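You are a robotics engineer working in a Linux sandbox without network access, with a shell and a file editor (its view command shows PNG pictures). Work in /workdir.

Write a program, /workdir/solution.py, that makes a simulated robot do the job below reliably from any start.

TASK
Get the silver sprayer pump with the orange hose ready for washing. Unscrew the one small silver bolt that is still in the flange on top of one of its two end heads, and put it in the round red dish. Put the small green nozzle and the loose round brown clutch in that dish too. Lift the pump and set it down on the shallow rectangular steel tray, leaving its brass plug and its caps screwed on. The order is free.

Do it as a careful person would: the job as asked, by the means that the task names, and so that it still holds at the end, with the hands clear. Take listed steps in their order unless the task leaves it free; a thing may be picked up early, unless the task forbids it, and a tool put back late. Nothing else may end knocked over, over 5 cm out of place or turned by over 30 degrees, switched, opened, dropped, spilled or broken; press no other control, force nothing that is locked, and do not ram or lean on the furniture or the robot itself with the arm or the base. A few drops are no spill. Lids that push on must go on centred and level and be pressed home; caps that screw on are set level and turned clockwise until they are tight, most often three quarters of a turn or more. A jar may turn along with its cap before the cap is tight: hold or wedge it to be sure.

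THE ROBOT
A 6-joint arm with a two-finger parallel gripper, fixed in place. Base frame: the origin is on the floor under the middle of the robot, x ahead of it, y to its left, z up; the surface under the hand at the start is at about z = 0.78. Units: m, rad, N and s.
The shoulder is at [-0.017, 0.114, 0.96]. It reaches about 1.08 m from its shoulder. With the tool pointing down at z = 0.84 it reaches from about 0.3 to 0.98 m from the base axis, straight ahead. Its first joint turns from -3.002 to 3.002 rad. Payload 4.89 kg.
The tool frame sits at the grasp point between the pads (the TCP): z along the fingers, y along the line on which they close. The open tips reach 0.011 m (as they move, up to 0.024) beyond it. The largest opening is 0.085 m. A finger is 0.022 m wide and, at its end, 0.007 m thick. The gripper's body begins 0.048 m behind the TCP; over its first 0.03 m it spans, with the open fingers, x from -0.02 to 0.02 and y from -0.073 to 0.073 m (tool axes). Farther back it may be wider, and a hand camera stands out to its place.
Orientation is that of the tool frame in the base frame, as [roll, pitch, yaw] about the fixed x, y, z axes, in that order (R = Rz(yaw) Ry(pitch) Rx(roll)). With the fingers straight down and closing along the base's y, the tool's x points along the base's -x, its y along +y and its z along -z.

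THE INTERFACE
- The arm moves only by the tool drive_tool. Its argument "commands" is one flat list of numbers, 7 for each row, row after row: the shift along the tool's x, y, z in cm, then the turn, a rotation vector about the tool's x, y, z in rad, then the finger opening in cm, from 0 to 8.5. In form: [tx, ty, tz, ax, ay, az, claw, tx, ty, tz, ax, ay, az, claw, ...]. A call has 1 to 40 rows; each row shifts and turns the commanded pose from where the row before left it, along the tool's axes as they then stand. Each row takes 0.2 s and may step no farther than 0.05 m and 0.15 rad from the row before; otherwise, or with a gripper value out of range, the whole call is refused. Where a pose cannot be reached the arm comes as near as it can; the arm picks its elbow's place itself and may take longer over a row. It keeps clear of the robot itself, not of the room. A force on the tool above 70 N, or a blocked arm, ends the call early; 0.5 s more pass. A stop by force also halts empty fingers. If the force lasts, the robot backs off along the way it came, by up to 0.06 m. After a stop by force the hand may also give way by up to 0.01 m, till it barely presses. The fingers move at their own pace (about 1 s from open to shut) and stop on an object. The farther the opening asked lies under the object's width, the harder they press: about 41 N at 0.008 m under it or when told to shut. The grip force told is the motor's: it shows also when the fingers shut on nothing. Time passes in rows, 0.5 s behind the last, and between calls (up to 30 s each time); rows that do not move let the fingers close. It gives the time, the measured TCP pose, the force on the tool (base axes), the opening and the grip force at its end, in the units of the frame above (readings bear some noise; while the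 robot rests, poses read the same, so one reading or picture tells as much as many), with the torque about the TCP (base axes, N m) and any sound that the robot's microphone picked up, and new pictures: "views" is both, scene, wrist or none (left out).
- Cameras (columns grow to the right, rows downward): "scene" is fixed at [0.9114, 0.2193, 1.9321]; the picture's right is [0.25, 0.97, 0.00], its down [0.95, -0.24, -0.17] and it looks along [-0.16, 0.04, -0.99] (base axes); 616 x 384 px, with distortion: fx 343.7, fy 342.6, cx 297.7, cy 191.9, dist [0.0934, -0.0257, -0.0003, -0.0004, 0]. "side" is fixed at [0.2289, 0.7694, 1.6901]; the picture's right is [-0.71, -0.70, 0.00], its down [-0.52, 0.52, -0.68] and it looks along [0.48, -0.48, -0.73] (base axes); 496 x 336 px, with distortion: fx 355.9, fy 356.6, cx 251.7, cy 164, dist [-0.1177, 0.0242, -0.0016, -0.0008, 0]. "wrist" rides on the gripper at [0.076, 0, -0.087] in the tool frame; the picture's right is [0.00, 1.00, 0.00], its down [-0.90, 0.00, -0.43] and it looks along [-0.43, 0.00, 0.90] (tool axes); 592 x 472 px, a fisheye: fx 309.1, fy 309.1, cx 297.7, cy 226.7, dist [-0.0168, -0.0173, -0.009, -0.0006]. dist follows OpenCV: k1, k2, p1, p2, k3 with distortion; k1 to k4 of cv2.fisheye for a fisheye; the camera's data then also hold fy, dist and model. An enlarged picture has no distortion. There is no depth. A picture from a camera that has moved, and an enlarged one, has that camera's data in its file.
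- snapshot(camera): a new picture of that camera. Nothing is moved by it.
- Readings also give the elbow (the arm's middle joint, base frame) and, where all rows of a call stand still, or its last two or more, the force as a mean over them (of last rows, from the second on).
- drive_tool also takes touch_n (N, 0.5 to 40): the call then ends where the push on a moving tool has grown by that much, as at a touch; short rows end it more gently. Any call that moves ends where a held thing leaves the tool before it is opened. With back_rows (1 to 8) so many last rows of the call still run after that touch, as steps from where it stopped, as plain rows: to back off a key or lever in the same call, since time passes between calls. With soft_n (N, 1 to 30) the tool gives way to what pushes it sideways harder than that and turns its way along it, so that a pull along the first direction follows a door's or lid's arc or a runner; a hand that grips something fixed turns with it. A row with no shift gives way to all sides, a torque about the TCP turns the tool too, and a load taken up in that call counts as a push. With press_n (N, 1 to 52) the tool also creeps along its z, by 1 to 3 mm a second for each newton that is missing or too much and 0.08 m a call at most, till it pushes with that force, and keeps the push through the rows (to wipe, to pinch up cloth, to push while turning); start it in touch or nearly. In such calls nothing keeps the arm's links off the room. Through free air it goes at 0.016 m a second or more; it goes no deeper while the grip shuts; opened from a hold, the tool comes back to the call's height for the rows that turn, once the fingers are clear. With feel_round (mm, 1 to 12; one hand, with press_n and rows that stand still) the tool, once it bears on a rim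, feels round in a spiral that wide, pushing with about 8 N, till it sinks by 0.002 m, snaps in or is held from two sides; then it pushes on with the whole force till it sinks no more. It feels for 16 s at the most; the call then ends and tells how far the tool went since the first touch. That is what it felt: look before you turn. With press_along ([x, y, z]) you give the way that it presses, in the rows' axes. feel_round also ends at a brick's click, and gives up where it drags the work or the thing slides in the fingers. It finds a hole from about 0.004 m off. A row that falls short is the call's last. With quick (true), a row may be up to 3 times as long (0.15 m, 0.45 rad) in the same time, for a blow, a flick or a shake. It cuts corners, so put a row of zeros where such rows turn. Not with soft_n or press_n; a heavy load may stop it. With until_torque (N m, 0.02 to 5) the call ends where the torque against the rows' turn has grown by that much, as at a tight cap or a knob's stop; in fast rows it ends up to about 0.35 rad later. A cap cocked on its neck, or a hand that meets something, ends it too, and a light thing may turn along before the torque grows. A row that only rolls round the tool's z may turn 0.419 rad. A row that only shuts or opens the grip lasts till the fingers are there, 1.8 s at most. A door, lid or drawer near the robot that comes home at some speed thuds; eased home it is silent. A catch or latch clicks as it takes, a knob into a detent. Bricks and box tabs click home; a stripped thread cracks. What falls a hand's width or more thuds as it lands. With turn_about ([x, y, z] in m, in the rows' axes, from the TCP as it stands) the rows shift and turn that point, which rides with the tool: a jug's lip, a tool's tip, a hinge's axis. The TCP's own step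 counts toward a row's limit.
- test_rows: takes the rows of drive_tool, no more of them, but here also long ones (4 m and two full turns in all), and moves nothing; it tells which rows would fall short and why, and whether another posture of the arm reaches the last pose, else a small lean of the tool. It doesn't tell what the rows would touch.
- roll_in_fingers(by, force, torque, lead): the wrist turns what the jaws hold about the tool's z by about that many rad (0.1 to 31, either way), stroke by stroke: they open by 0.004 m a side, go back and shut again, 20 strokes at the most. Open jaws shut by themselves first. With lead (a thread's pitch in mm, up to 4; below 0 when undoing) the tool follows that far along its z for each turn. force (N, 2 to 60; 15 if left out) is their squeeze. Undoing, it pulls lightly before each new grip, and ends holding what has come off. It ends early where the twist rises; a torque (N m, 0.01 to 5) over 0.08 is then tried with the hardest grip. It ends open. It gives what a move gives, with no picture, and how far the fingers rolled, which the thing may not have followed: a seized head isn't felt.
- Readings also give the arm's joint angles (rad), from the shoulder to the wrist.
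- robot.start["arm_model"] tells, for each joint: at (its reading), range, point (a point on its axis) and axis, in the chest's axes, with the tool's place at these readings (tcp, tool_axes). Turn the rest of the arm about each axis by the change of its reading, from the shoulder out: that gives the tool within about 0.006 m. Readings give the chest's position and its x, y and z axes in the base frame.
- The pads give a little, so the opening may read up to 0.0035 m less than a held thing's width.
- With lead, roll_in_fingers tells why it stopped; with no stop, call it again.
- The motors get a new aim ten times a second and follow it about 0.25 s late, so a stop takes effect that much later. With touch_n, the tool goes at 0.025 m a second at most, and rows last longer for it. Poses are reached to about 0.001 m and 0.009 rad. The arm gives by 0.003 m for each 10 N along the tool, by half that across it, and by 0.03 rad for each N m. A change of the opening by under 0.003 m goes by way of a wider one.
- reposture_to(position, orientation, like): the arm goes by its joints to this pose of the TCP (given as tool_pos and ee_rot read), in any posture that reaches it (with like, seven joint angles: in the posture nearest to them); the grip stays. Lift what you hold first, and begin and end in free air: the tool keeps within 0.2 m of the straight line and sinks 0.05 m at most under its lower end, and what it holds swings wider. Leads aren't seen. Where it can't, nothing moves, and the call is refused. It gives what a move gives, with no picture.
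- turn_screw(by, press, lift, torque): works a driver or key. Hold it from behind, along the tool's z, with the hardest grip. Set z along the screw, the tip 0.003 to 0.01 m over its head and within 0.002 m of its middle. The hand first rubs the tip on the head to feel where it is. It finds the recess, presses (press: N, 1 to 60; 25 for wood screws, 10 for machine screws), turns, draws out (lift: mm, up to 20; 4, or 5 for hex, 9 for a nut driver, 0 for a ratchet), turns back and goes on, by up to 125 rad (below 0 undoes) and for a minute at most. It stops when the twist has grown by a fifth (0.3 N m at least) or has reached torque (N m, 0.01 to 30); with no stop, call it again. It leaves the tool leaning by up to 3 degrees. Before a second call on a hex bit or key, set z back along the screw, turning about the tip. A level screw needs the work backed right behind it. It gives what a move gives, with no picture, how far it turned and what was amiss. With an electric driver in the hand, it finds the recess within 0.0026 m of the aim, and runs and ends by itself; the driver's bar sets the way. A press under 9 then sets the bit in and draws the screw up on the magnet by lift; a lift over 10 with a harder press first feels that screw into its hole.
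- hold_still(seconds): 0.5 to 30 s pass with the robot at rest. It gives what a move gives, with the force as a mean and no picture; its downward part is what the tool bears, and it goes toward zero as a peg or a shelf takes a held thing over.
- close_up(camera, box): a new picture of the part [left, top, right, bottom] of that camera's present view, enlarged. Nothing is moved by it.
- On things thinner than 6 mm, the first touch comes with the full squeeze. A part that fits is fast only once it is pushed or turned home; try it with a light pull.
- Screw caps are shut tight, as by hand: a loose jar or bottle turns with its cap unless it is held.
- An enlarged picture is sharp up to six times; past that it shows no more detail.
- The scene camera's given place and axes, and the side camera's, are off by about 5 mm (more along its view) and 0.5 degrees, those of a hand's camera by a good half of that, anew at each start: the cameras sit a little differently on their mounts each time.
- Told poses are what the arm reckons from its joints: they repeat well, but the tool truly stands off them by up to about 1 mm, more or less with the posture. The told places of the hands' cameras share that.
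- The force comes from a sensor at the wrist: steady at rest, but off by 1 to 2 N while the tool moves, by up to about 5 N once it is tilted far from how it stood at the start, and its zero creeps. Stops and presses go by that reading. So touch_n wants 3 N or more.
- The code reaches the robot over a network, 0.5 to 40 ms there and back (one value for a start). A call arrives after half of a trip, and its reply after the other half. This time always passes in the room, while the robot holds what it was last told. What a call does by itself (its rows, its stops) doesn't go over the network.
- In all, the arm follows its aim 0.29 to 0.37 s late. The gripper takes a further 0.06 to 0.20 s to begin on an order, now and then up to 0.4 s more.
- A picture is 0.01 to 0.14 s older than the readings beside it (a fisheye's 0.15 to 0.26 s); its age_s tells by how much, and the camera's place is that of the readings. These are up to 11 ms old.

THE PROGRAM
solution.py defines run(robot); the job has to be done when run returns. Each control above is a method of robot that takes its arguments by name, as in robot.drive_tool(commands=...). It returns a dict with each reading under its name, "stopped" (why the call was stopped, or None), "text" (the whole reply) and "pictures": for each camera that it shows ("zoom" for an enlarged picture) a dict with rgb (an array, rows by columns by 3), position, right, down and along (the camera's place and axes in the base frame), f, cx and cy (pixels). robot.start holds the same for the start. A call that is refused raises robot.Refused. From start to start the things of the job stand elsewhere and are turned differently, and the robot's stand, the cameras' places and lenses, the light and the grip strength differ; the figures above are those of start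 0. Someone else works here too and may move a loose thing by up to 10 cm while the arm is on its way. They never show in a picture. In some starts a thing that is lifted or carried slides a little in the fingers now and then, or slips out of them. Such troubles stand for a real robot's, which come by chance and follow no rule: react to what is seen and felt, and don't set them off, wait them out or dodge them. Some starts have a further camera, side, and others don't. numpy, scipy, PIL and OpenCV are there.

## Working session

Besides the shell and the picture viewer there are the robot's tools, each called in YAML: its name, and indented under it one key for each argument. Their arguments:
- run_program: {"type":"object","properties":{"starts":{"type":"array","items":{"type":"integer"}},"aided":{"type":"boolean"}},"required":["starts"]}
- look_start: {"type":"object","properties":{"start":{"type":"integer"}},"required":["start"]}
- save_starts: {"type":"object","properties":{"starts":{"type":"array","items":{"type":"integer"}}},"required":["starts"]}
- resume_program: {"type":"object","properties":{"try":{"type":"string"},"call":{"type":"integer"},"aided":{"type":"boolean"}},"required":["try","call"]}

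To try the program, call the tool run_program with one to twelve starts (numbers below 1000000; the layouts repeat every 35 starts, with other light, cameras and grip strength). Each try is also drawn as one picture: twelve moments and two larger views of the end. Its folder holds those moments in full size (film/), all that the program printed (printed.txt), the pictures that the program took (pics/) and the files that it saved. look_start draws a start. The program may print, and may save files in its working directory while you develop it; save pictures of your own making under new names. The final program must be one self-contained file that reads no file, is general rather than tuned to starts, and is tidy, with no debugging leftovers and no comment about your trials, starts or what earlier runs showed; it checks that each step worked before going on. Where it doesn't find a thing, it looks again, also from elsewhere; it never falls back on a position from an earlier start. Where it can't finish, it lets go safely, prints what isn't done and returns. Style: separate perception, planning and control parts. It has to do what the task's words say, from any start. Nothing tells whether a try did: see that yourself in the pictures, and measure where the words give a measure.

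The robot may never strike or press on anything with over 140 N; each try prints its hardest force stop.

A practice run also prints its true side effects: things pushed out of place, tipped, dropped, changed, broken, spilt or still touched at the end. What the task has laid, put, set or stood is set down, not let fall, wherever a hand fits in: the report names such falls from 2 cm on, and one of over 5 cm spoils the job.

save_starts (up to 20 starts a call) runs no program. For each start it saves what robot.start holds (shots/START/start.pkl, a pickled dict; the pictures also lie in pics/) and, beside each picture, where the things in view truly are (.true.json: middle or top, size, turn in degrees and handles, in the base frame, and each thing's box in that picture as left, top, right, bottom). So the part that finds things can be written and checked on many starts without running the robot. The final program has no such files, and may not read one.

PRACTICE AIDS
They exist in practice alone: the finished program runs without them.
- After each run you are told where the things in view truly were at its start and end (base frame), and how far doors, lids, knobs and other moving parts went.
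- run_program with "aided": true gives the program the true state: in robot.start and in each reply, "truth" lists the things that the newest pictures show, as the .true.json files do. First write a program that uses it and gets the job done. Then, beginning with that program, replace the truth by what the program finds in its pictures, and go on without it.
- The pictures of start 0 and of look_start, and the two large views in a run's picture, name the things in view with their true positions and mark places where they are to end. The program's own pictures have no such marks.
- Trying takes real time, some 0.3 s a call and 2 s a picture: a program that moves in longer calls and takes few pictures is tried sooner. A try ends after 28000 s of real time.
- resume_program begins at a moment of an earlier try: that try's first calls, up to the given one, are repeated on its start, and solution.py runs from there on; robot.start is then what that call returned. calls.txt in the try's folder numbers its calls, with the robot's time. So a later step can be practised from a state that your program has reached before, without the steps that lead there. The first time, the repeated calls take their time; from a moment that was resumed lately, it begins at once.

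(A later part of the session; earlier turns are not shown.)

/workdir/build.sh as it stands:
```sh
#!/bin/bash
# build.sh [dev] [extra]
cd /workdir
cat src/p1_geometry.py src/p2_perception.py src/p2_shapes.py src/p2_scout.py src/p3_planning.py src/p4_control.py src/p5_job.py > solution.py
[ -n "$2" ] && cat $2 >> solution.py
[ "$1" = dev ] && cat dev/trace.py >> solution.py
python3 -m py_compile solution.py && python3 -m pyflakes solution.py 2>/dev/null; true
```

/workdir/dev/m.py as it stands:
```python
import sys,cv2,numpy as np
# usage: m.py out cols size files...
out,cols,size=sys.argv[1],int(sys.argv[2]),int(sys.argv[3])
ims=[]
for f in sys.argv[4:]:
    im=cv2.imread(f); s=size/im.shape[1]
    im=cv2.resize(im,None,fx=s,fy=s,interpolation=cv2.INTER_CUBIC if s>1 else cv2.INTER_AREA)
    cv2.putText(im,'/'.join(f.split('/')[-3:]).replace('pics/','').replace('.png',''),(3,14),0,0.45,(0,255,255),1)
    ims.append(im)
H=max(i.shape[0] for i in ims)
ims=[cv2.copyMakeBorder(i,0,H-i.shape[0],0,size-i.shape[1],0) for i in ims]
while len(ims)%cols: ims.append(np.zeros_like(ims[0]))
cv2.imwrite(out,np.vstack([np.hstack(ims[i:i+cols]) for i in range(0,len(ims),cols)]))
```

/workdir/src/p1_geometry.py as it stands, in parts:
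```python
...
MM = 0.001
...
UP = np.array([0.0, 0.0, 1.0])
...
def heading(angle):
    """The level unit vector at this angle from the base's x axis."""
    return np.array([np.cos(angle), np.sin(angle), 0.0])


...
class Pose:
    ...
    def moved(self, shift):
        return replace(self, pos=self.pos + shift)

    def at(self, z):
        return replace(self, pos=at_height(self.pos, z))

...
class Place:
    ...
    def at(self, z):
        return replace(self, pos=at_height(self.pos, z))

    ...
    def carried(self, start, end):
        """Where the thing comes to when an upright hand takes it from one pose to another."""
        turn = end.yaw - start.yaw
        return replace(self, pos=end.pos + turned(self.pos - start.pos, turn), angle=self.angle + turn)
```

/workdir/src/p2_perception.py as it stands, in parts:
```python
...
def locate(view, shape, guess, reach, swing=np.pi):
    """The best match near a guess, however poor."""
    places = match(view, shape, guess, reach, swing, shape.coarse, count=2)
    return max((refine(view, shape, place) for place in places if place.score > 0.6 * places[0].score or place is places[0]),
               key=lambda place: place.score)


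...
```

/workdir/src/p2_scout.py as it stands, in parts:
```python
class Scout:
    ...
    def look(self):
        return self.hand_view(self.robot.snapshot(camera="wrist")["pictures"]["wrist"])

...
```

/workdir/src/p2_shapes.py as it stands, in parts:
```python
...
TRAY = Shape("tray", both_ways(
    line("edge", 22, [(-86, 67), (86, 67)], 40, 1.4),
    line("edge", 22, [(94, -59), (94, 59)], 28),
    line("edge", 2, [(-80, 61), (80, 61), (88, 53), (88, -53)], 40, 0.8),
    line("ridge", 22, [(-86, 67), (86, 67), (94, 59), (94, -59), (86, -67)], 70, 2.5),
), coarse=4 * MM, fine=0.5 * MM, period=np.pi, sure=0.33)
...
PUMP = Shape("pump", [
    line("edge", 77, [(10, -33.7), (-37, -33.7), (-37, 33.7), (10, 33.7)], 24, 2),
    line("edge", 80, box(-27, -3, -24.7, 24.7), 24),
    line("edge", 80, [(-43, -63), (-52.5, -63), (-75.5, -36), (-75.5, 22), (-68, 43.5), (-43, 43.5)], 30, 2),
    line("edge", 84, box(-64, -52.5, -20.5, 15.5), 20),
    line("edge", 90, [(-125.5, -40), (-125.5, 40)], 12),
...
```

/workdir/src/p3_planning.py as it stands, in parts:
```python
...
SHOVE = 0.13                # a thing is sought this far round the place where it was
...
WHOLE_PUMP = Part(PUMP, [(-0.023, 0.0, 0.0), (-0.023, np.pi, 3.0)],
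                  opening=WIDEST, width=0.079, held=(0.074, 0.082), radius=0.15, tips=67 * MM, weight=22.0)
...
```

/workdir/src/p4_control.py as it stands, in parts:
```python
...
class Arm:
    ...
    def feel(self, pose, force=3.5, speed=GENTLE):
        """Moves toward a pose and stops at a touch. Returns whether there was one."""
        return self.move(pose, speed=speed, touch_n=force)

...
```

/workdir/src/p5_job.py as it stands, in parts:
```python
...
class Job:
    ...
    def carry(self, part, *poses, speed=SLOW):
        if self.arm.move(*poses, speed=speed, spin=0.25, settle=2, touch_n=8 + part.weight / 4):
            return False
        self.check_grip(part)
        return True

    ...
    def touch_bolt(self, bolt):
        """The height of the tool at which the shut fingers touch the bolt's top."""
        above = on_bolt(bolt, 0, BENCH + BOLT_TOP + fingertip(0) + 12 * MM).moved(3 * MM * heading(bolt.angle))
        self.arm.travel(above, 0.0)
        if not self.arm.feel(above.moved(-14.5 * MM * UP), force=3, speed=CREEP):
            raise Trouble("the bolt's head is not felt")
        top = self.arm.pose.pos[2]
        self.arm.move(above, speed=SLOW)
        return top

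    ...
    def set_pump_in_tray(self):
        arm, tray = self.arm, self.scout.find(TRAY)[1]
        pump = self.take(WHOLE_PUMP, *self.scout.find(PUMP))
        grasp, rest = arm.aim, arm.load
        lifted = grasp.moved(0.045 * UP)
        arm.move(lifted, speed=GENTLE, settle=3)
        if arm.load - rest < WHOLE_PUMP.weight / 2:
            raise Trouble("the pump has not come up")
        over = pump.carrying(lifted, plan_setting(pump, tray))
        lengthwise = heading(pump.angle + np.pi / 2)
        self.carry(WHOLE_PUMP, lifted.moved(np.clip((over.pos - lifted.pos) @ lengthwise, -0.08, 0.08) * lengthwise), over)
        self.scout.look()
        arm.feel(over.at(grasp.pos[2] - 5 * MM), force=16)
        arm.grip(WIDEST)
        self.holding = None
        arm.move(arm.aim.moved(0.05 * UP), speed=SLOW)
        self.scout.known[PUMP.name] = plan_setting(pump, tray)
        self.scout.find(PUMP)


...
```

View /workdir/runs/025_start0/film.png

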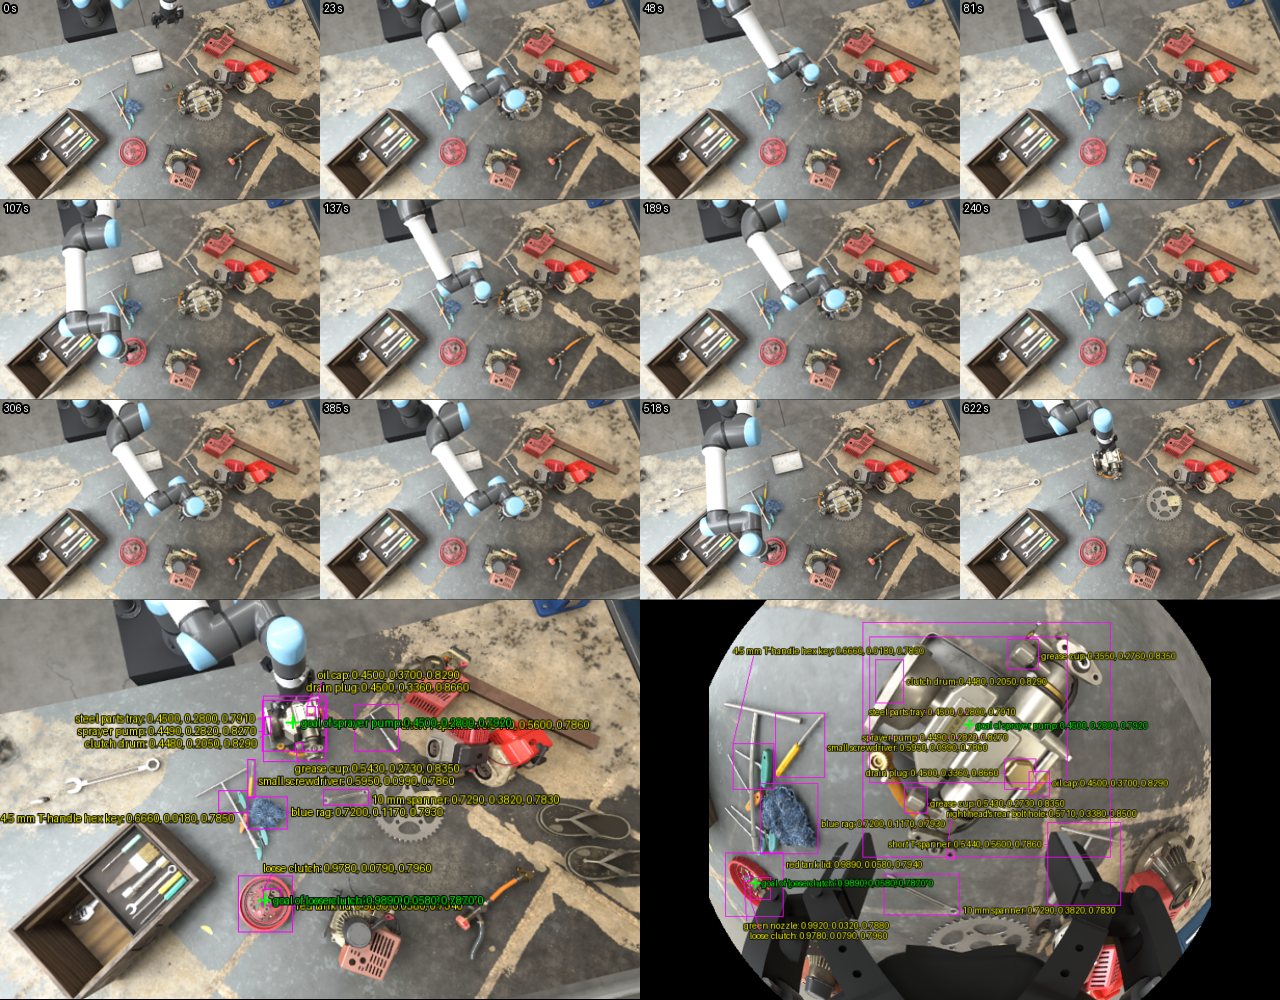

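```bash
cd /workdir; ls runs/025_start0 | head -20; ls runs/025_start0/pics | head; wc runs/025_start0/log.txt; cut -c1-200 runs/025_start0/log.txt | head -170
```

```text
V000.jpg
V001.jpg
V002.jpg
V003.jpg
V004.jpg
V005.jpg
V006.jpg
V007.jpg
V008.jpg
V009.jpg
V010.jpg
V011.jpg
V012.jpg
V013.jpg
V014.jpg
V015.jpg
V016.jpg
V017.jpg
V018.jpg
V019.jpg
000_scene.json
000_scene.png
000_side.json
000_side.png
000_wrist.json
000_wrist.png
001_scene.json
001_scene.png
004_wrist.json
004_wrist.png
  366  5453 30787 runs/025_start0/log.txt
   0.0 > study_flanges 
   0.0  > find  pump
   0.0   candidates V pump -> [P(814.0 533.0 780.0 a7.7 s0.44) P(905.4 -389.7 780.0 a34.1 s0.25) P(775.7 -239.7 780.0 a-150.3 s0.25)] (3.3s)
   0.0   . #2 rows 14  -> [775.3 533.2 999.8] F[-0.2  0.6  0.1] Mz -0.01 w85.3 
   6.8   locate V0 pump P(814.0 533.0 780.0 a7.7 s0.44) 0.13 -> P(806.7 529.6 780.0 a8.2 s0.52) 
   6.8   locate V1 pump P(806.7 529.6 780.0 a8.2 s0.52) 0.008 0.3 -> P(806.7 529.6 780.0 a8.4 s0.55) 
   6.8  find -> [V0 P(806.7 529.6 780.0 a8.4 s0.55)] 
   6.8  . #5 rows 7  -> [ 809.6  529.3 1000.4] F[-1.   0.2  0.8] Mz -0.03 w85.3 
  10.4  locate V3 port P(824.4 409.8 780.0 a0.0 s0.00) 0.01 -> P(823.7 409.7 780.0 a0.0 s0.68) 
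  10.4  locate V4 port P(788.9 649.4 780.0 a0.0 s0.00) 0.01 -> P(788.8 646.7 780.0 a0.0 s0.62) 
  10.4  locate V3 bolt head P(844.2 412.7 780.0 a0.0 s0.00) 0.004 -> P(844.3 412.4 780.0 a8.8 s0.53) 
  10.4  locate V3 empty hole P(844.2 412.7 780.0 a0.0 s0.00) 0.002 -> P(845.4 411.0 780.0 a0.0 s0.20) 
  10.4  locate V3 bolt head P(803.2 406.7 780.0 a0.0 s0.00) 0.004 -> P(799.6 407.1 780.0 a28.9 s0.22) 
  10.4  locate V3 empty hole P(803.2 406.7 780.0 a0.0 s0.00) 0.002 -> P(802.9 406.9 780.0 a0.0 s0.89) 
  10.4  locate V4 bolt head P(809.3 649.8 780.0 a0.0 s0.00) 0.004 -> P(808.7 648.9 780.0 a27.6 s0.26) 
  10.4  locate V4 empty hole P(809.3 649.8 780.0 a0.0 s0.00) 0.002 -> P(809.1 649.4 780.0 a0.0 s0.80) 
  10.4  locate V4 bolt head P(768.3 643.7 780.0 a0.0 s0.00) 0.004 -> P(772.7 645.9 780.0 a-9.0 s0.28) 
  10.4  locate V4 empty hole P(768.3 643.7 780.0 a0.0 s0.00) 0.002 -> P(768.2 643.6 780.0 a0.0 s0.79) 
  10.4  . #9 rows 19  -> [825.  409.7 940. ] F[ 0.   0.2 -0.3] Mz 0.01 w85.3 
  15.2  locate V6 port P(824.4 409.8 780.0 a0.0 s0.00) 0.01 -> P(823.6 409.3 780.0 a0.0 s0.71) 
  15.2  . #12 rows 35  -> [824.6 409.6 939.7] F[-0.2  0.3  0.3] Mz 0.01 w85.3 
  23.1  locate V8 port P(824.4 409.8 780.0 a0.0 s0.00) 0.01 -> P(822.0 410.4 780.0 a0.0 s0.84) 
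  23.1  fit_mount [[arr V3 P(823.7 409.7 780.0 a0.0 s0.68) [   0.  -121.1    0. ]] [arr V4 P(788.8 646.7 780.0 a0.0 s0.62) [  0.  121.1   0. ]] [arr V6 P(823.6 409.3 780.0 a0.0 s0.71) [   0.  -121.1  
  23.1 study_flanges -> [P(806.0 529.8 780.0 a8.0 s0.55) P(843.3 412.7 780.0 a8.0 s0.33)] 
  23.1 > put_in_dish  clutch
  23.1  > find  dish
  23.1   candidates V dish -> [P(996.6 63.2 780.0 a0.0 s0.50)] 
  23.1   . #16 rows 18  -> [973.5  61.8 999.5] F[-0.3 -0.1  0.2] Mz -0.01 w85.3 
  27.9   locate V9 dish P(996.6 63.2 780.0 a0.0 s0.50) 0.13 -> P(987.6 57.6 780.0 a0.0 s0.72) 
  27.9   locate V10 dish P(987.6 57.6 780.0 a0.0 s0.72) 0.008 0.3 -> P(989.2 58.6 780.0 a0.0 s0.75) 
  27.9  find -> [V9 P(989.2 58.6 780.0 a0.0 s0.75)] 
  27.9  > find  clutch
  27.9   candidates V clutch -> [] 
  27.9   . #20 rows 15  -> [ 599.6  300.4 1119.6] F[-0.5 -0.5  0.5] Mz -0.01 w85.3 
  32.0   candidates V11 clutch -> [P(645.9 369.9 780.0 a1.4 s0.58) P(941.9 595.5 780.0 a25.7 s0.49) P(964.7 -19.7 780.0 a-51.4 s0.49)] 
  32.0   . #22 rows 8  -> [658.9 379.1 999.1] F[0.  0.6 0. ] Mz 0.02 w85.3 
  34.6   locate V12 clutch P(645.9 369.9 780.0 a1.4 s0.58) 0.13 -> P(647.1 370.3 780.0 a0.5 s0.64) 
  34.6   locate V13 clutch P(647.1 370.3 780.0 a0.5 s0.64) 0.008 0.3 -> P(647.1 370.7 780.0 a0.5 s0.76) 
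  34.6  find -> [V12 P(647.1 370.7 780.0 a0.5 s0.76)] 
  34.6  > take  clutch V12 P(647.1 370.7 780.0 a0.5 s0.76)
  34.6   plan_grasp clutch P(647.1 370.7 780.0 a0.5 s0.76) V12 arr -> T(647.1 370.7 802.2 y40.5 l0.0) 
  34.6   . #25 rows 6  -> [647.5 370.9 861.8] F[0.5 0.2 0.2] Mz 0.01 w66.4 
  36.8   locate V15 clutch P(647.1 370.7 780.0 a0.5 s0.76) 0.008 0.3 -> P(647.1 370.7 780.0 a0.5 s0.72) 
  36.8   . #28 rows 1  -> [647.5 371.  861.9] F[0.1 0.4 0.2] Mz 0.02 w66.4 
  37.9   . #29 rows 11 touch -> [647.6 370.9 808. ] F[0.1 0.6 0.1] Mz 0.00 w66.4 
  40.8   . #30 rows 3 touch -> [647.7 371.1 802.1] F[-0.2 -0.1  0.1] Mz 0.01 w66.4 
  42.1   . #31 rows 1  -> [647.7 371.  802.1] F[-0.4 -0.2  0.2] Mz 0.01 w66.4 
  43.1   . #32 rows 3  -> [647.4 371.4 803.8] F[-0.8 -0.9  4.7] Mz 0.02 w0.0 
  45.4  ! take Slipped('the fingers do not hold the clutch')
  45.4 ! put_in_dish Slipped('the fingers do not hold the clutch')
  45.4 > let_go 
  45.4  . #33 rows 3  -> [647.5 371.3 804.2] F[ 0.2 -0.8  0.7] Mz 0.01 w10.1 
  47.5  . #34 rows 15  -> [647.1 371.1 999.9] F[-0.8 -0.1 -0.9] Mz 0.00 w10.1 
  51.3 let_go -> False 
  51.3 > put_in_dish  clutch
  51.3  > find  dish
  51.3   . #35 rows 15  -> [965.7  57.4 999.1] F[0.4 0.  0.3] Mz -0.03 w10.1 
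  55.0   locate V16 dish P(989.2 58.6 780.0 a0.0 s0.75) 0.13 -> P(988.2 58.0 780.0 a0.0 s0.73) 
  55.0   locate V17 dish P(988.2 58.0 780.0 a0.0 s0.73) 0.008 0.3 -> P(988.8 58.0 780.0 a0.0 s0.76) 
  55.0  find -> [V16 P(988.8 58.0 780.0 a0.0 s0.76)] 
  55.0  > find  clutch
  55.0   . #38 rows 15  -> [660.5 379.7 999.7] F[0. 0. 0.] Mz 0.00 w10.1 
  59.0   locate V18 clutch P(647.1 370.7 780.0 a0.5 s0.76) 0.13 -> P(583.5 336.3 780.0 a-1.8 s0.69) 
  59.0   . #40 rows 5  -> [597.  345.7 999.7] F[ 0.2  0.6 -0.3] Mz 0.00 w10.1 
  60.8   locate V19 clutch P(583.5 336.3 780.0 a-1.8 s0.69) 0.13 -> P(583.5 336.3 780.0 a-1.8 s0.64) 
  60.8   locate V20 clutch P(583.5 336.3 780.0 a-1.8 s0.64) 0.008 0.3 -> P(583.5 337.1 780.0 a-1.8 s0.76) 
  60.8  find -> [V19 P(583.5 337.1 780.0 a-1.8 s0.76)] 
  60.8  > take  clutch V19 P(583.5 337.1 780.0 a-1.8 s0.76)
  60.8   plan_grasp clutch P(583.5 337.1 780.0 a-1.8 s0.76) V19 arr -> T(583.5 337.1 802.2 y-1.8 l0.0) 
  60.8   . #43 rows 12  -> [583.3 338.3 861.8] F[ 0.2  0.1 -0.6] Mz 0.01 w65.9 
  64.2   locate V22 clutch P(583.5 337.1 780.0 a-1.8 s0.76) 0.008 0.3 -> P(583.9 336.7 780.0 a-1.8 s0.73) 
  64.2   . #46 rows 1  -> [584.3 337.8 862. ] F[ 0.2 -0.1  0.2] Mz 0.01 w65.9 
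  65.2   . #47 rows 11 touch -> [584.3 337.6 808. ] F[ 0.   0.1 -0.2] Mz 0.00 w65.9 
  68.2   . #48 rows 3 touch -> [584.4 337.7 802.2] F[-0.4  0.1 -0.3] Mz 0.01 w65.9 
  69.5   . #49 rows 1  -> [584.4 337.7 802.2] F[-0.3  0.3  0.1] Mz 0.00 w65.9 
  70.4   . #50 rows 3  -> [584.4 337.6 802.4] F[-0.3 -0.3  3. ] Mz 0.01 w50.8 
  72.3  take -> P(583.9 336.7 780.0 a-1.8 s0.73) 
  72.3  > deliver  clutch P(988.8 58.0 780.0 a0.0 s0.76)  0.0222
  72.3   plan_release clutch P(988.8 58.0 780.0 a0.0 s0.76)  [] -> T(977.4 79.4 819.2 y-36.5 l4.3) 
  72.3   > carry_across  clutch T(977.4 79.4 846.0 y-36.5 l4.3) 0.0222
  72.3    > carry  clutch T(583.9 336.7 846.0 y-1.8 l0.0) T(583.9 336.7 846.0 y-1.8 l0.0) T(608.5 320.6 846.0 y-4.0 l0.3) T(633.1 304.6 846.0 y-6.2 l0.5) T(657.7 288.5 846.0 y-8.3 l0.8) T(682.3 272.4 
  72.3     . #51 rows 40 touch -> [711.4 253.8 846. ] F[-0.7 -0.2 -1.2] Mz 0.01 w50.8 
  81.2     . #52 rows 40 touch -> [875.2 146.7 845.2] F[-0.4  0.5 -1.6] Mz 0.00 w50.8 
  90.0     . #53 rows 27 touch -> [977.6  79.5 844.6] F[ 0.1  0.1 -1.1] Mz 0.00 w50.8 
  96.1    carry -> True 
  96.1   locate V23 dish P(988.8 58.0 780.0 a0.0 s0.76) 0.13 -> P(987.8 58.0 780.0 a0.0 s0.53) 
  96.1   . #55 rows 14 touch -> [978.4  79.3 818.4] F[-0.6  0.  -1.7] Mz 0.00 w50.8 
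  99.7   . #56 rows 3  -> [978.4  79.3 818.2] F[-0.8  0.1 -0.2] Mz -0.01 w59.2 
 101.2   . #57 rows 6  -> [978.8  79.1 848.1] F[-0.2  0.3 -0.2] Mz -0.01 w59.2 
 103.2   > find  dish
 103.2    . #58 rows 14  -> [968.5  55.9 999.2] F[ 0.4 -0.2  0.4] Mz -0.01 w59.2 
 106.7    . #59 rows 2  -> [ 966.5   56.3 1000.2] F[-0.1  0.7  0. ] Mz -0.04 w59.2 
 107.8    locate V24 dish P(988.8 58.0 780.0 a0.0 s0.76) 0.13 -> P(988.2 58.0 780.0 a0.0 s0.73) 
 107.8    locate V25 dish P(988.2 58.0 780.0 a0.0 s0.73) 0.008 0.3 -> P(989.2 58.0 780.0 a0.0 s0.75) 
 107.8   find -> [V24 P(989.2 58.0 780.0 a0.0 s0.75)] 
 107.8   area_changed   -> 0.00254 
 107.8 > put_in_dish  nozzle
 107.8  > find  dish
 107.8   . #62 rows 3  -> [ 966.5   56.3 1000.1] F[-0.1  0.2 -0.1] Mz -0.03 w59.2 
 109.4   locate V26 dish P(989.2 58.0 780.0 a0.0 s0.75) 0.13 -> P(987.6 58.0 780.0 a0.0 s0.73) 
 109.4   locate V27 dish P(987.6 58.0 780.0 a0.0 s0.73) 0.008 0.3 -> P(989.2 58.0 780.0 a0.0 s0.76) 
 109.4  find -> [V26 P(989.2 58.0 780.0 a0.0 s0.76)] 
 109.4  > find  nozzle
 109.4   candidates V nozzle -> [] 
 109.4   . #66 rows 15  -> [ 598.7  299.5 1118.2] F[ 0.5  0.3 -0.3] Mz -0.02 w59.2 
 113.4   . #67 rows 2  -> [ 600.4  300.3 1120.4] F[-0.4  0.9 -0.1] Mz -0.04 w59.2 
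 114.5   candidates V28 nozzle -> [P(645.0 407.8 780.0 a25.4 s0.82)] 
 114.5   . #69 rows 8  -> [ 657.   417.5 1000.3] F[-0.4  0.5 -0.8] Mz 0.01 w59.2 
 117.0   locate V29 nozzle P(645.0 407.8 780.0 a25.4 s0.82) 0.13 -> P(645.0 408.5 780.0 a21.5 s0.84) 
 117.0   locate V30 nozzle P(645.0 408.5 780.0 a21.5 s0.84) 0.008 0.3 -> P(645.0 410.0 780.0 a22.3 s0.89) 
 117.0  find -> [V29 P(645.0 410.0 780.0 a22.3 s0.89)] 
 117.0  > take  nozzle V29 P(645.0 410.0 780.0 a22.3 s0.89)
 117.0   plan_grasp nozzle P(645.0 410.0 780.0 a22.3 s0.89) V29 arr -> T(645.0 410.0 805.7 y22.3 l0.0) 
 117.0   . #72 rows 8  -> [644.7 411.4 866. ] F[ 0.  -0.2 -0.3] Mz 0.01 w24.4 
 119.5   locate V32 nozzle P(645.0 410.0 780.0 a22.3 s0.89) 0.008 0.3 -> P(645.5 410.0 780.0 a22.3 s0.83) 
 119.5   . #75 rows 1  -> [644.7 411.4 866.2] F[0.2 0.5 0.1] Mz 0.01 w24.4 
 120.6   . #76 rows 11 touch -> [645.  411.3 811.9] F[0.  0.5 0.1] Mz 0.01 w24.4 
 123.5   . #77 rows 3 touch -> [645.  411.3 806.7] F[-0.6  0.  -0.8] Mz 0.00 w24.4 
 124.8   . #78 rows 1  -> [644.8 411.4 807.4] F[-0.5  0.  -0.4] Mz 0.00 w24.4 
 125.8   . #79 rows 3  -> [644.8 411.4 807.4] F[-0.5  0.1 -0.5] Mz 0.00 w8.4 
 127.7  take -> P(645.5 410.0 780.0 a22.3 s0.83) 
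 127.7  > deliver  nozzle P(989.2 58.0 780.0 a0.0 s0.76)  0.0257
 127.7   plan_release nozzle P(989.2 58.0 780.0 a0.0 s0.76)  [[979.9  78.5  26.  796. ]] -> T(987.1 30.3 823.1 y-36.5 l7.2) 
 127.7   > carry_across  nozzle T(987.1 30.3 849.9 y-36.5 l7.2) 0.0257
 127.7    > carry  nozzle T(645.5 410.0 849.9 y22.3 l0.0) T(645.5 410.0 849.9 y22.3 l0.0) T(664.4 388.9 849.9 y19.0 l0.4) T(683.4 367.8 849.9 y15.8 l0.8) T(702.4 346.7 849.9 y12.5 l1.2) T(721.4 325.7 
 127.7     . #80 rows 40 touch -> [743.7 302.4 849.8] F[ 0.   0.6 -0.1] Mz -0.02 w8.4 
 136.6     . #81 rows 40 touch -> [871.  162.9 849.4] F[-0.6  0.1  0.2] Mz -0.01 w8.4 
 145.3     . #82 rows 39 touch -> [988.9  33.5 848.7] F[-0.1  0.8  0.2] Mz -0.01 w8.4 
 153.8    carry -> True 
 153.8   locate V33 dish P(989.2 58.0 780.0 a0.0 s0.76) 0.13 -> P(989.2 59.0 780.0 a0.0 s0.62) 
 153.8   . #84 rows 14 touch -> [989.6  33.5 822.3] F[0.2 0.1 0.2] Mz -0.01 w8.4 
 157.4   . #85 rows 3  -> [989.6  33.5 822.4] F[ 0.3  0.8 -0.3] Mz -0.02 w16.0 
 159.2   . #86 rows 6  -> [989.6  33.6 852.6] F[ 0.2  0.7 -0.5] Mz -0.03 w16.0 
 161.1   > find  dish
 161.1    . #87 rows 14  -> [968.5  58.7 999.4] F[-0.4  0.7  0.2] Mz -0.04 w16.0 
 164.6    . #88 rows 2  -> [ 966.8   57.2 1000.3] F[-0.2  0.7 -0.2] Mz -0.03 w16.0 
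 165.7    locate V34 dish P(989.2 58.0 780.0 a0.0 s0.76) 0.13 -> P(987.6 58.0 780.0 a0.0 s0.72) 
 165.7    locate V35 dish P(987.6 58.0 780.0 a0.0 s0.72) 0.008 0.3 -> P(989.2 58.0 780.0 a0.0 s0.76) 
 165.7   find -> [V34 P(989.2 58.0 780.0 a0.0 s0.76)] 
 165.7   area_changed   -> 0.000255 
 165.7 > put_bolt_in_dish 
 165.7  > find  dish
 165.7   . #91 rows 2  -> [ 966.8   57.3 1000.3] F[ 0.   0.1 -0.1] Mz -0.01 w16.0 
 167.1   locate V36 dish P(989.2 58.0 780.0 a0.0 s0.76) 0.13 -> P(987.6 58.0 780.0 a0.0 s0.73) 
 167.1   locate V37 dish P(987.6 58.0 780.0 a0.0 s0.73) 0.008 0.3 -> P(989.2 58.0 780.0 a0.0 s0.76) 
 167.1  find -> [V36 P(989.2 58.0 780.0 a0.0 s0.76)] 
 167.1  > study_flanges 
 167.1   > find  pump
 167.1    . #94 rows 17  -> [ 767.6  530.5 1001.3] F[0.2 0.6 0.4] Mz -0.01 w16.0 
 171.4    locate V38 pump P(806.0 529.8 780.0 a8.0 s0.55) 0.13 -> P(806.0 529.1 780.0 a8.0 s0.56) 
 171.4    locate V39 pump P(806.0 529.1 780.0 a8.0 s0.56) 0.008 0.3 -> P(806.0 529.8 780.0 a7.8 s0.56) 
 171.4   find -> [V38 P(806.0 529.8 780.0 a7.8 s0.56)] 
 171.4   . #97 rows 7  -> [ 809.   530.6 1001.5] F[-0.7  0.   0.1] Mz -0.02 w16.0 
 175.0   . #98 rows 2  -> [809.1 530.6 999.7] F[-0.8  0.6  0.5] Mz -0.04 w16.0 
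 176.1   locate V41 port P(822.4 409.8 780.0 a0.0 s0.00) 0.01 -> P(822.4 409.8 780.0 a0.0 s0.69) 
 176.1   locate V42 port P(789.5 649.8 780.0 a0.0 s0.00) 0.01 -> P(788.8 649.8 780.0 a0.0 s0.57) 
 176.1   locate V41 bolt head P(842.9 412.6 780.0 a0.0 s0.00) 0.004 -> P(843.1 412.4 780.0 a8.8 s0.52) 
 176.1   locate V41 empty hole P(842.9 412.6 780.0 a0.0 s0.00) 0.002 -> P(844.2 411.0 780.0 a0.0 s0.19) 
 176.1   locate V41 bolt head P(801.9 407.0 780.0 a0.0 s0.00) 0.004 -> P(806.6 406.0 780.0 a23.8 s0.25) 
 176.1   locate V41 empty hole P(801.9 407.0 780.0 a0.0 s0.00) 0.002 -> P(801.4 407.1 780.0 a0.0 s0.88) 
 176.1   locate V42 bolt head P(809.3 652.6 780.0 a0.0 s0.00) 0.004 -> P(809.6 651.1 780.0 a6.2 s0.21) 
 176.1   locate V42 empty hole P(809.3 652.6 780.0 a0.0 s0.00) 0.002 -> P(809.5 652.3 780.0 a0.0 s0.76) 
 176.1   locate V42 bolt head P(768.3 647.0 780.0 a0.0 s0.00) 0.004 -> P(772.6 649.1 780.0 a-7.3 s0.27) 
 176.1   locate V42 empty hole P(768.3 647.0 780.0 a0.0 s0.00) 0.002 -> P(767.9 646.5 780.0 a0.0 s0.74) 
 176.1   . #102 rows 19  -> [822.9 409.9 940.1] F[-0.5  0.9  0.9] Mz 0.01 w85.3 
 180.9   locate V44 port P(822.4 409.8 780.0 a0.0 s0.00) 0.01 -> P(822.5 410.2 780.0 a0.0 s0.74) 
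 180.9   . #105 rows 35  -> [823.3 410.1 940.1] F[-0.5  0.9  1.1] Mz 0.00 w85.3 
 188.8   locate V46 port P(822.4 409.8 780.0 a0.0 s0.00) 0.01 -> P(822.8 409.7 780.0 a0.0 s0.70) 
 188.8   fit_mount [[arr V41 P(822.4 409.8 780.0 a0.0 s0.69) [   0.  -121.1    0. ]] [arr V42 P(788.8 649.8 780.0 a0.0 s0.57) [  0.  121.1   0. ]] [arr V44 P(822.5 410.2 780.0 a0.0 s0.74) [   0.  -121
 188.8  study_flanges -> [P(805.5 529.8 780.0 a8.2 s0.56) P(843.2 412.8 780.0 a8.2 s0.33)] 
```

```bash
cd /workdir; cut -c1-170 runs/025_start0/log.txt | sed -n '171,215p;268,366p' | grep -v "locate V.* dish"
```

```text
 188.8  > touch_bolt  P(843.2 412.8 780.0 a8.2 s0.33)
 188.8   . #108 rows 22  -> [849.6 413.9 898. ] F[-0.9 -0.5  0.2] Mz 0.00 w0.0 
 194.1   . #109 rows 19 touch -> [849.7 413.6 885.4] F[-0.7  0.2  0.9] Mz 0.01 w0.0 stopped in row 19: the force on the tool changed by as much as was asked; the commande
 198.6   . #110 rows 3  -> [849.  413.8 898.2] F[-0.8  0.4 -0.3] Mz -0.01 w0.0 
 199.9  touch_bolt -> 0.8854 
 199.9  > loosen_by_hand  P(843.2 412.8 780.0 a8.2 s0.33) 0.8854
 199.9   > flats  P(843.2 412.8 780.0 a8.2 s0.33) 0
 199.9    . #111 rows 22  -> [843.3 412.5 929.3] F[-0.7  0.9  0.2] Mz -0.01 w49.6 
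 205.1    locate V48 bolt head P(843.2 412.8 780.0 a8.2 s0.33) 0.002 3.142 -> P(843.8 412.5 780.0 a10.8 s0.54) 
 205.1   flats -> 0.1884 
 205.1   > straddle  P(843.2 412.8 780.0 a8.2 s0.33) -0.4779 0.8854
 205.1    . #114 rows 18  -> [845.8 411.8 892.3] F[-0.3  0.2  0.2] Mz -0.01 w15.5 
 209.5    . #115 rows 15 touch -> [845.8 411.8 880.7] F[-1.  -0.1 -0.4] Mz 0.01 w15.5 
 213.2    . #116 rows 1  -> [845.8 411.8 880.8] F[-1.1 -0.2  0. ] Mz 0.01 w15.5 
 214.2   straddle -> 0.8808 
 214.2   . #117 rows 9 turn_ -> [846.1 414.1 881.1] F[-0.4  1.4 -0.1] Mz 0.00 w10.1 
 217.1   . #118 rows 3  -> [846.1 414.1 881.1] F[-0.5  0.3 -0.1] Mz 0.01 w16.0 
 219.2   > flats  P(843.2 412.8 780.0 a8.2 s0.33) 0
 219.2    . #119 rows 25  -> [843.5 413.  929.9] F[-1.2  0.5  0.3] Mz 0.00 w50.0 
 224.9    locate V50 bolt head P(843.2 412.8 780.0 a8.2 s0.33) 0.002 3.142 -> P(843.5 412.3 780.0 a-10.6 s0.57) 
 224.9   flats -> -0.1845 
 224.9  loosen_by_hand -> True 
 224.9  > unscrew  P(843.2 412.8 780.0 a8.2 s0.33) 0.8854
 224.9   > flats  P(843.2 412.8 780.0 a8.2 s0.33) 0
 224.9    . #122 rows 2  -> [843.4 413.  930.1] F[-0.8  0.3 -0.2] Mz 0.01 w50.0 
 226.2    locate V52 bolt head P(843.2 412.8 780.0 a8.2 s0.33) 0.002 3.142 -> P(843.6 412.3 780.0 a-10.6 s0.58) 
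 226.2   flats -> -0.1845 
 226.2   > straddle  P(843.2 412.8 780.0 a8.2 s0.33) 0.1963 0.8854
 226.2    . #125 rows 25  -> [846.2 414.5 892.6] F[-0.5  0.8 -0.6] Mz 0.01 w16.0 
 232.0    . #126 rows 15 touch -> [846.2 414.4 880.9] F[-0.7  0.2  0.5] Mz 0.01 w16.0 
 235.8    . #127 rows 1  -> [846.3 414.4 881. ] F[-0.9  0.5  0.4] Mz 0.01 w16.0 
 236.7   straddle -> 0.8808 
 236.7   . #128 rows 13 turn_ -> [845.8 415.3 880.8] F[-1.2  0.1 -5.7] Mz 0.01 w10.1 
 240.4   . #129 rows 2  -> [845.8 415.3 880.7] F[-0.9 -0.5  0. ] Mz 0.02 w10.1 
 241.5   . #130 rows 19 turn_ -> [845.7 415.2 880.9] F[-0.6 -0.1 -4.7] Mz 0.00 w10.1 
 246.9   . #131 rows 2  -> [845.7 415.2 880.7] F[-0.7  0.1  0.7] Mz 0.01 w10.1 
 248.0   . #132 rows 19 turn_ -> [845.7 415.2 881.1] F[-1.1  0.3 -5.4] Mz 0.00 w10.1 
 253.4   . #133 rows 2  -> [845.7 415.1 880.9] F[-1.2 -0.1  0.1] Mz 0.01 w10.1 
 254.5   . #134 rows 19 turn_ -> [845.5 415.  881.2] F[-1.1  0.1 -5.3] Mz -0.01 w10.1 
 260.1   . #135 rows 2  -> [845.4 414.9 881.1] F[-0.8  0.2 -0.3] Mz 0.01 w10.1 
 261.2   . #136 rows 19 turn_ -> [845.6 415.  881.2] F[-1.1 -0.1 -4.7] Mz -0.01 w10.1 
 266.6   . #137 rows 2  -> [845.6 415.  881. ] F[-1.1 -0.1 -0.1] Mz 0.00 w10.1 
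 267.7   . #138 rows 19 turn_ -> [845.7 414.9 882. ] F[-1.3  1.  -5.4] Mz 0.01 w10.1 
 273.1   . #139 rows 2  -> [845.7 414.8 881.8] F[-1.6  0.7  0.1] Mz 0.01 w10.1 
 274.2   . #140 rows 19 turn_ -> [845.6 414.7 882.3] F[-1.1 -2.2 -3.3] Mz 0.00 w10.1 
 453.3   . #193 rows 2  -> [846.7 413.6 887.4] F[ 0.3 -3.2 -1. ] Mz -0.03 w10.1 
 454.4   . #194 rows 19 turn_ -> [846.7 413.8 887.7] F[ 0.8 -2.8 -3.1] Mz 0.00 w10.1 
 460.3   . #195 rows 2  -> [846.7 413.6 887.4] F[ 1.3 -2.   0.1] Mz -0.01 w10.1 
 461.4   . #196 rows 19 turn_ -> [846.8 413.7 887.9] F[ 0.  -1.8 -2.7] Mz 0.00 w10.1 
 467.0   . #197 rows 2  -> [846.8 413.5 887.6] F[-0.7 -1.4  0.3] Mz -0.01 w10.1 
 468.1   . #198 rows 19 turn_ -> [846.8 413.4 888.1] F[ 0.2 -1.8 -3. ] Mz 0.01 w10.1 
 473.6   . #199 rows 2  -> [846.6 413.2 887.8] F[ 4.1 -1.2 -0.3] Mz -0.01 w10.1 
 474.8   . #200 rows 19 turn_ -> [846.5 413.6 890.1] F[-0.4 -3.4 -0.5] Mz -0.02 w10.1 
 480.6   . #201 rows 14 touch -> [845.5 415.4 901.4] F[ 0.   1.2 -0.3] Mz -0.01 w10.1 
 484.1  > deliver  bolt P(989.2 58.0 780.0 a0.0 s0.76)  0.0374
 484.1   plan_release bolt P(989.2 58.0 780.0 a0.0 s0.76)  arr -> T(959.9 34.6 821.9 y-36.5 l0.0) 
 484.1   > carry_across  bolt T(959.9 34.6 860.4 y-36.5 l0.0) 0.0374
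 484.1    > carry  bolt T(845.5 414.7 922.4 y38.2 l0.0) T(845.5 414.7 922.4 y38.2 l0.0) T(853.7 387.5 922.4 y32.8 l0.0) T(861.9 360.4 922.4 y27.5 l0.0) T(870.0 333.2 922.
 484.1     . #202 rows 40 touch -> [882.4 293.4 862.3] F[-0.4  0.6 -0.1] Mz 0.00 w10.1 
 493.0     . #203 rows 40 touch -> [937.1 112.4 861.6] F[-0.4  1.1  0.2] Mz -0.01 w10.1 
 501.8     . #204 rows 19 touch -> [960.2  35.6 861.7] F[-0.8  1.  -0.2] Mz 0.00 w10.1 
 506.3    carry -> True 
 506.3   . #206 rows 20 touch -> [960.6  35.6 829.6] F[-0.3  1.5  1.2] Mz 0.01 w10.1 stopped in row 20: the force on the tool changed by as much as was asked; the command
 510.9   . #207 rows 3  -> [960.6  35.7 829.6] F[0.  1.5 0.2] Mz 0.00 w18.1 
 512.3   . #208 rows 6  -> [960.2  35.4 859.4] F[-0.7  1.3 -0.8] Mz -0.02 w18.1 
 514.2   > find  dish
 514.2    . #209 rows 13  -> [967.   56.5 999.9] F[-0.4  1.5  0.1] Mz -0.06 w18.1 
 517.5   find -> [V54 P(989.0 58.4 780.0 a0.0 s0.76)] 
 517.5   area_changed   -> 0.000132 
 517.5 > set_pump_in_tray 
 517.5  > find  tray
 517.5   candidates V tray -> [P(458.4 284.0 780.0 a89.6 s0.47) P(821.4 -355.3 780.0 a31.6 s0.36) P(945.5 -406.4 780.0 a31.4 s0.28)] 
 517.5   . #213 rows 18  -> [471.2 294.6 998.6] F[-0.2  0.8 -0.3] Mz -0.01 w18.1 
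 523.6   . #214 rows 2  -> [472.6 294.4 999.4] F[-0.2  1.  -0.2] Mz -0.01 w18.1 
 524.8   . #215 rows 2  -> [ 471.5  292.7 1000.2] F[0.2 1.3 0.4] Mz 0.00 w18.1 
 525.9   locate V56 tray P(458.4 284.0 780.0 a89.6 s0.47) 0.13 -> P(450.4 279.7 780.0 a90.0 s0.52) 
 525.9   locate V57 tray P(450.4 279.7 780.0 a90.0 s0.52) 0.008 0.3 -> P(451.0 279.7 780.0 a90.2 s0.57) 
 525.9  find -> [V56 P(451.0 279.7 780.0 a90.2 s0.57)] 
 525.9  > find  pump
 525.9   . #218 rows 13  -> [ 765.9  530.7 1000.4] F[0.2 1.3 0.6] Mz -0.01 w18.1 
 529.9   locate V58 pump P(805.5 529.8 780.0 a8.2 s0.56) 0.13 -> P(807.7 528.5 780.0 a9.0 s0.56) 
 529.9   locate V59 pump P(807.7 528.5 780.0 a9.0 s0.56) 0.008 0.3 -> P(807.7 529.4 780.0 a9.0 s0.56) 
 529.9  find -> [V58 P(807.7 529.4 780.0 a9.0 s0.56)] 
 529.9  > take  pump V58 P(807.7 529.4 780.0 a9.0 s0.56)
 529.9   plan_grasp pump P(807.7 529.4 780.0 a9.0 s0.56) V58 [] -> T(785.0 525.8 859.9 y9.0 l0.0) 
 529.9   . #221 rows 10  -> [783.6 526.7 920.5] F[0.1 0.6 0.8] Mz 0.01 w85.3 
 534.3   . #222 rows 2  -> [784.9 525.1 919.7] F[-0.3  0.8 -0.7] Mz 0.00 w85.3 
 535.4   locate V60 pump P(807.7 529.4 780.0 a9.0 s0.56) 0.008 0.3 -> P(807.1 529.4 780.0 a9.0 s0.52) 
 535.4   . #224 rows 1  -> [783.9 525.4 919.8] F[-0.2  1.  -0.3] Mz -0.01 w85.3 
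 537.2   . #225 rows 11 touch -> [783.5 525.4 866.3] F[-0.7  0.7  0.5] Mz 0.01 w85.3 
 540.1   . #226 rows 3 touch -> [784.1 526.  860.1] F[-0.4  1.3 -0.1] Mz 0.00 w85.3 
 541.5   . #227 rows 1  -> [784.1 526.  860.2] F[-0.4  1.1  0. ] Mz 0.00 w85.3 
 542.4   . #228 rows 3  -> [784.3 525.2 860.2] F[ 0.9 -2.9  2.6] Mz -0.06 w79.2 
 544.1  take -> P(807.1 529.4 780.0 a9.0 s0.52) 
 544.1  . #229 rows 26  -> [783.9 526.1 887.2] F[ 0.5  1.7 -0.1] Mz -0.01 w0.0 stopped in row 16: the held thing left the tool; the commanded pose is now the measured on
 547.7 ! set_pump_in_tray Slipped('what the fingers held has slipped out')
 547.7 > let_go 
 547.7  . #230 rows 3  -> [783.9 526.1 887.3] F[0.2 1.6 0.3] Mz -0.01 w10.1 
 549.0  . #231 rows 9  -> [766.6 513.6 999.3] F[-0.6  1.5 -0.2] Mz 0.00 w10.1 
 551.5 let_go -> False 
 551.5 > set_pump_in_tray 
 551.5  > find  tray
 551.5   . #232 rows 13  -> [464.6 289.6 999.4] F[0.2 1.1 0.1] Mz 0.00 w10.1 
 554.9   locate V61 tray P(451.0 279.7 780.0 a90.2 s0.57) 0.13 -> P(450.0 279.6 780.0 a90.0 s0.45) 
 554.9   locate V62 tray P(450.0 279.6 780.0 a90.0 s0.45) 0.008 0.3 -> P(450.5 280.2 780.0 a90.0 s0.52) 
 554.9  find -> [V61 P(450.5 280.2 780.0 a90.0 s0.52)] 
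 554.9  > find  pump
 554.9   . #235 rows 13  -> [751.3 537.9 998.6] F[-0.8  0.7 -0.2] Mz -0.02 w10.1 
 558.9   . #236 rows 2  -> [ 750.3  538.2 1000.9] F[-0.3  1.1  0.5] Mz -0.02 w10.1 
 560.0   locate V63 pump P(783.9 526.1 780.0 a0.0 s0.00) 0.13 -> P(807.9 529.5 780.0 a8.5 s0.57) 
 560.0   locate V64 pump P(807.9 529.5 780.0 a8.5 s0.57) 0.008 0.3 -> P(808.5 530.4 780.0 a8.4 s0.56) 
 560.0  find -> [V63 P(808.5 530.4 780.0 a8.4 s0.56)] 
 560.0  > take  pump V63 P(808.5 530.4 780.0 a8.4 s0.56)
 560.0   plan_grasp pump P(808.5 530.4 780.0 a8.4 s0.56) V63 [] -> T(785.8 527.1 859.9 y8.4 l0.0) 
 560.0   . #239 rows 10  -> [786.1 527.1 920.1] F[-0.3  1.   0.5] Mz 0.01 w84.8 
 564.6   locate V65 pump P(808.5 530.4 780.0 a8.4 s0.56) 0.008 0.3 -> P(807.6 530.4 780.0 a8.4 s0.50) 
 564.6   . #241 rows 1  -> [785.1 527.3 920.2] F[-0.7  0.7  0.4] Mz 0.00 w84.8 
 566.3   . #242 rows 11 touch -> [784.6 527.1 866.5] F[ 0.   1.2 -0.1] Mz 0.00 w84.8 
 569.2   . #243 rows 3 touch -> [784.6 527.2 860.6] F[-0.6  1.2  1. ] Mz 0.01 w84.8 
 570.5   . #244 rows 1  -> [784.6 527.2 860.7] F[-0.6  1.2  0.5] Mz 0.01 w84.8 
 571.5   . #245 rows 3  -> [784.8 526.5 861. ] F[-1.4  0.4  0.5] Mz 0.05 w79.2 
 573.2  take -> P(807.6 530.4 780.0 a8.4 s0.50) 
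 573.2  . #246 rows 26  -> [785.3 527.4 906.9] F[  0.4   1.3 -22.5] Mz -0.02 w79.2 
 580.1  > carry  pump T(796.5 447.9 905.6 y8.4 l0.0) T(450.5 294.2 905.6 y90.0 l0.0)
 580.1   . #247 rows 40 touch -> [687.5 399.3 907.1] F[ -0.1   1.2 -22. ] Mz -0.01 w79.2 
 589.7   . #248 rows 40 touch -> [504.5 319.7 907.3] F[  0.    1.1 -22.1] Mz -0.01 w79.2 
 598.5   . #249 rows 14 touch -> [450.1 295.1 907.6] F[  0.2   1.7 -21.9] Mz -0.01 w79.2 
 602.0  carry -> True 
 602.0  . #251 rows 25 touch -> [449.6 295.6 863. ] F[ -0.1   1.4 -20.5] Mz 0.01 w79.2 stopped in row 25: the force on the tool changed by as much as was asked; the comma
 608.1  . #252 rows 3  -> [449.8 295.3 863. ] F[ 0.   0.8 -0.1] Mz -0.01 w85.3 
 609.4  . #253 rows 10  -> [450.1 294.1 913. ] F[-0.3  1.   0.2] Mz -0.01 w85.3 
 612.1  > find  pump
 612.1   . #254 rows 14  -> [473.4 281.9 999.8] F[0.  1.2 1.4] Mz -0.01 w85.3 
 615.6   . #255 rows 2  -> [472.7 283.2 999.6] F[0.3 0.9 1. ] Mz 0.00 w85.3 
 616.8   locate V67 pump P(450.5 317.2 780.0 a90.0 s0.00) 0.13 -> P(451.2 317.2 780.0 a90.1 s0.49) 
 616.8   locate V68 pump P(451.2 317.2 780.0 a90.1 s0.49) 0.008 0.3 -> P(450.5 318.2 780.0 a88.8 s0.46) 
 616.8  find -> [V67 P(450.5 318.2 780.0 a88.8 s0.46)] 
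 616.8 > let_go 
 616.8  . #258 rows 3  -> [472.7 283.2 999.6] F[0.1 1.4 0.6] Mz 0.00 w85.3 
 620.8  . #259 rows 1  -> [472.7 283.2 999.6] F[-0.2  1.4  0.4] Mz -0.01 w85.3 
 621.7 let_go -> False 
```

```bash
cd /workdir; R=runs/025_start0; python3 dev/m.py v/r2.png 3 440 $R/V023.jpg $R/V033.jpg $R/V055.jpg $R/V060.jpg $R/V066.jpg $R/V067.jpg
```

```text
(no output)
```

View /workdir/v/r2.png

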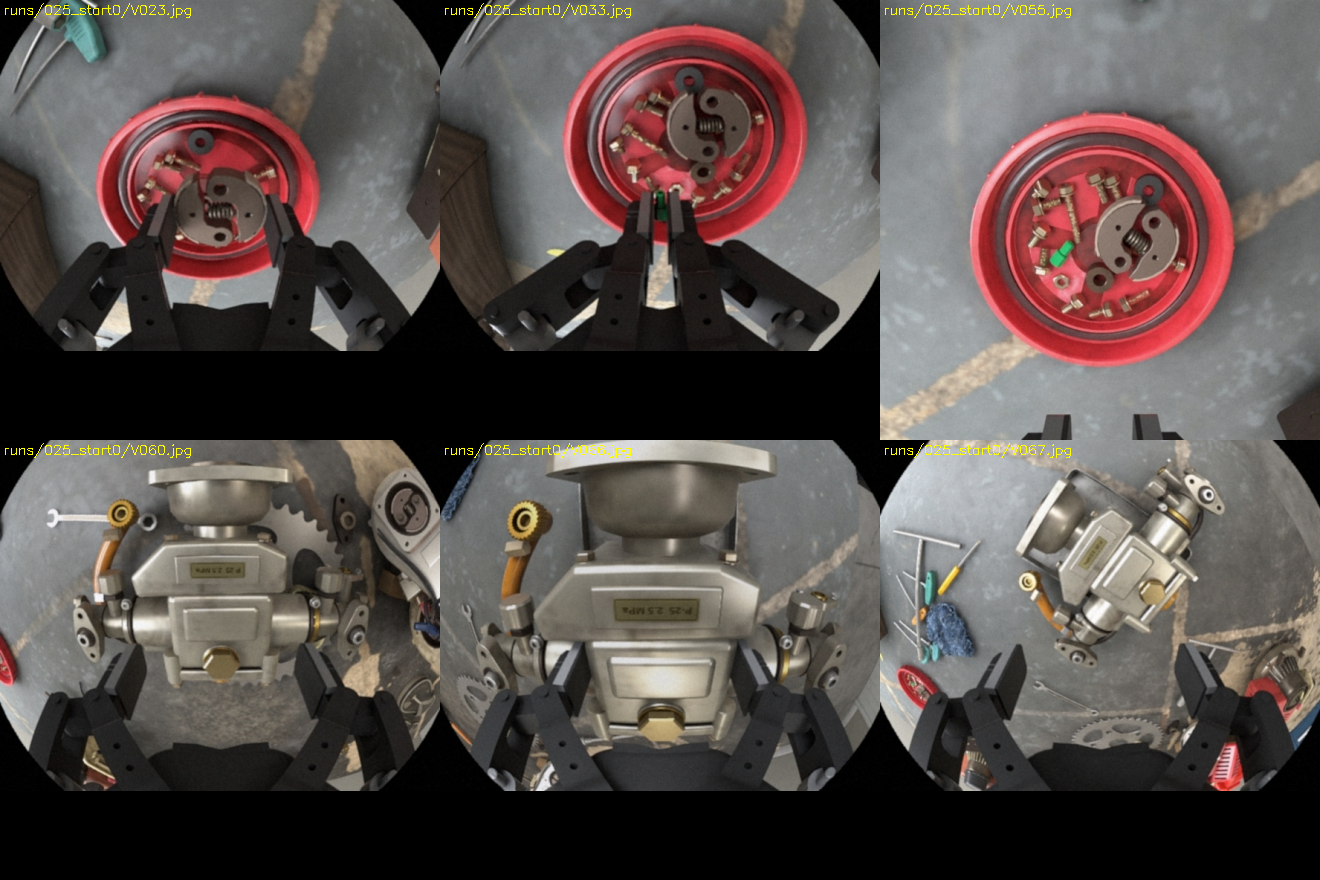

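```bash
cd /workdir; python3 - <<'EOF'
p='src/p5_job.py'; s=open(p).read()
s=s.replace("above.moved(-14.5 * MM * UP)","above.moved(-16.5 * MM * UP)")
s=s.replace("lifted = grasp.moved(0.045 * UP)","lifted = grasp.moved(0.04 * UP)")
s=s.replace('''        self.carry(WHOLE_PUMP, lifted.moved(np.clip((over.pos - lifted.pos) @ lengthwise, -0.08, 0.08) * lengthwise), over)
        self.scout.look()
        arm.feel(over.at(grasp.pos[2] - 5 * MM), force=16)''','''        beside = over.moved(0.17 * heading(over.yaw - np.pi / 2) + 0.03 * heading(over.yaw))
        self.carry(WHOLE_PUMP, lifted.moved(np.clip((over.pos - lifted.pos) @ lengthwise, -0.08, 0.08) * lengthwise), beside)
        locate(self.scout.look(), TRAY, tray, SHOVE)
        self.carry(WHOLE_PUMP, over)
        locate(self.scout.look(), PUMP, pump.carried(grasp, over), 12 * MM, 0.2)
        arm.feel(over.at(grasp.pos[2] - 12 * MM), force=16)''')
open(p,'w').write(s)
EOF
./build.sh dev
```

```text
(no output)
```

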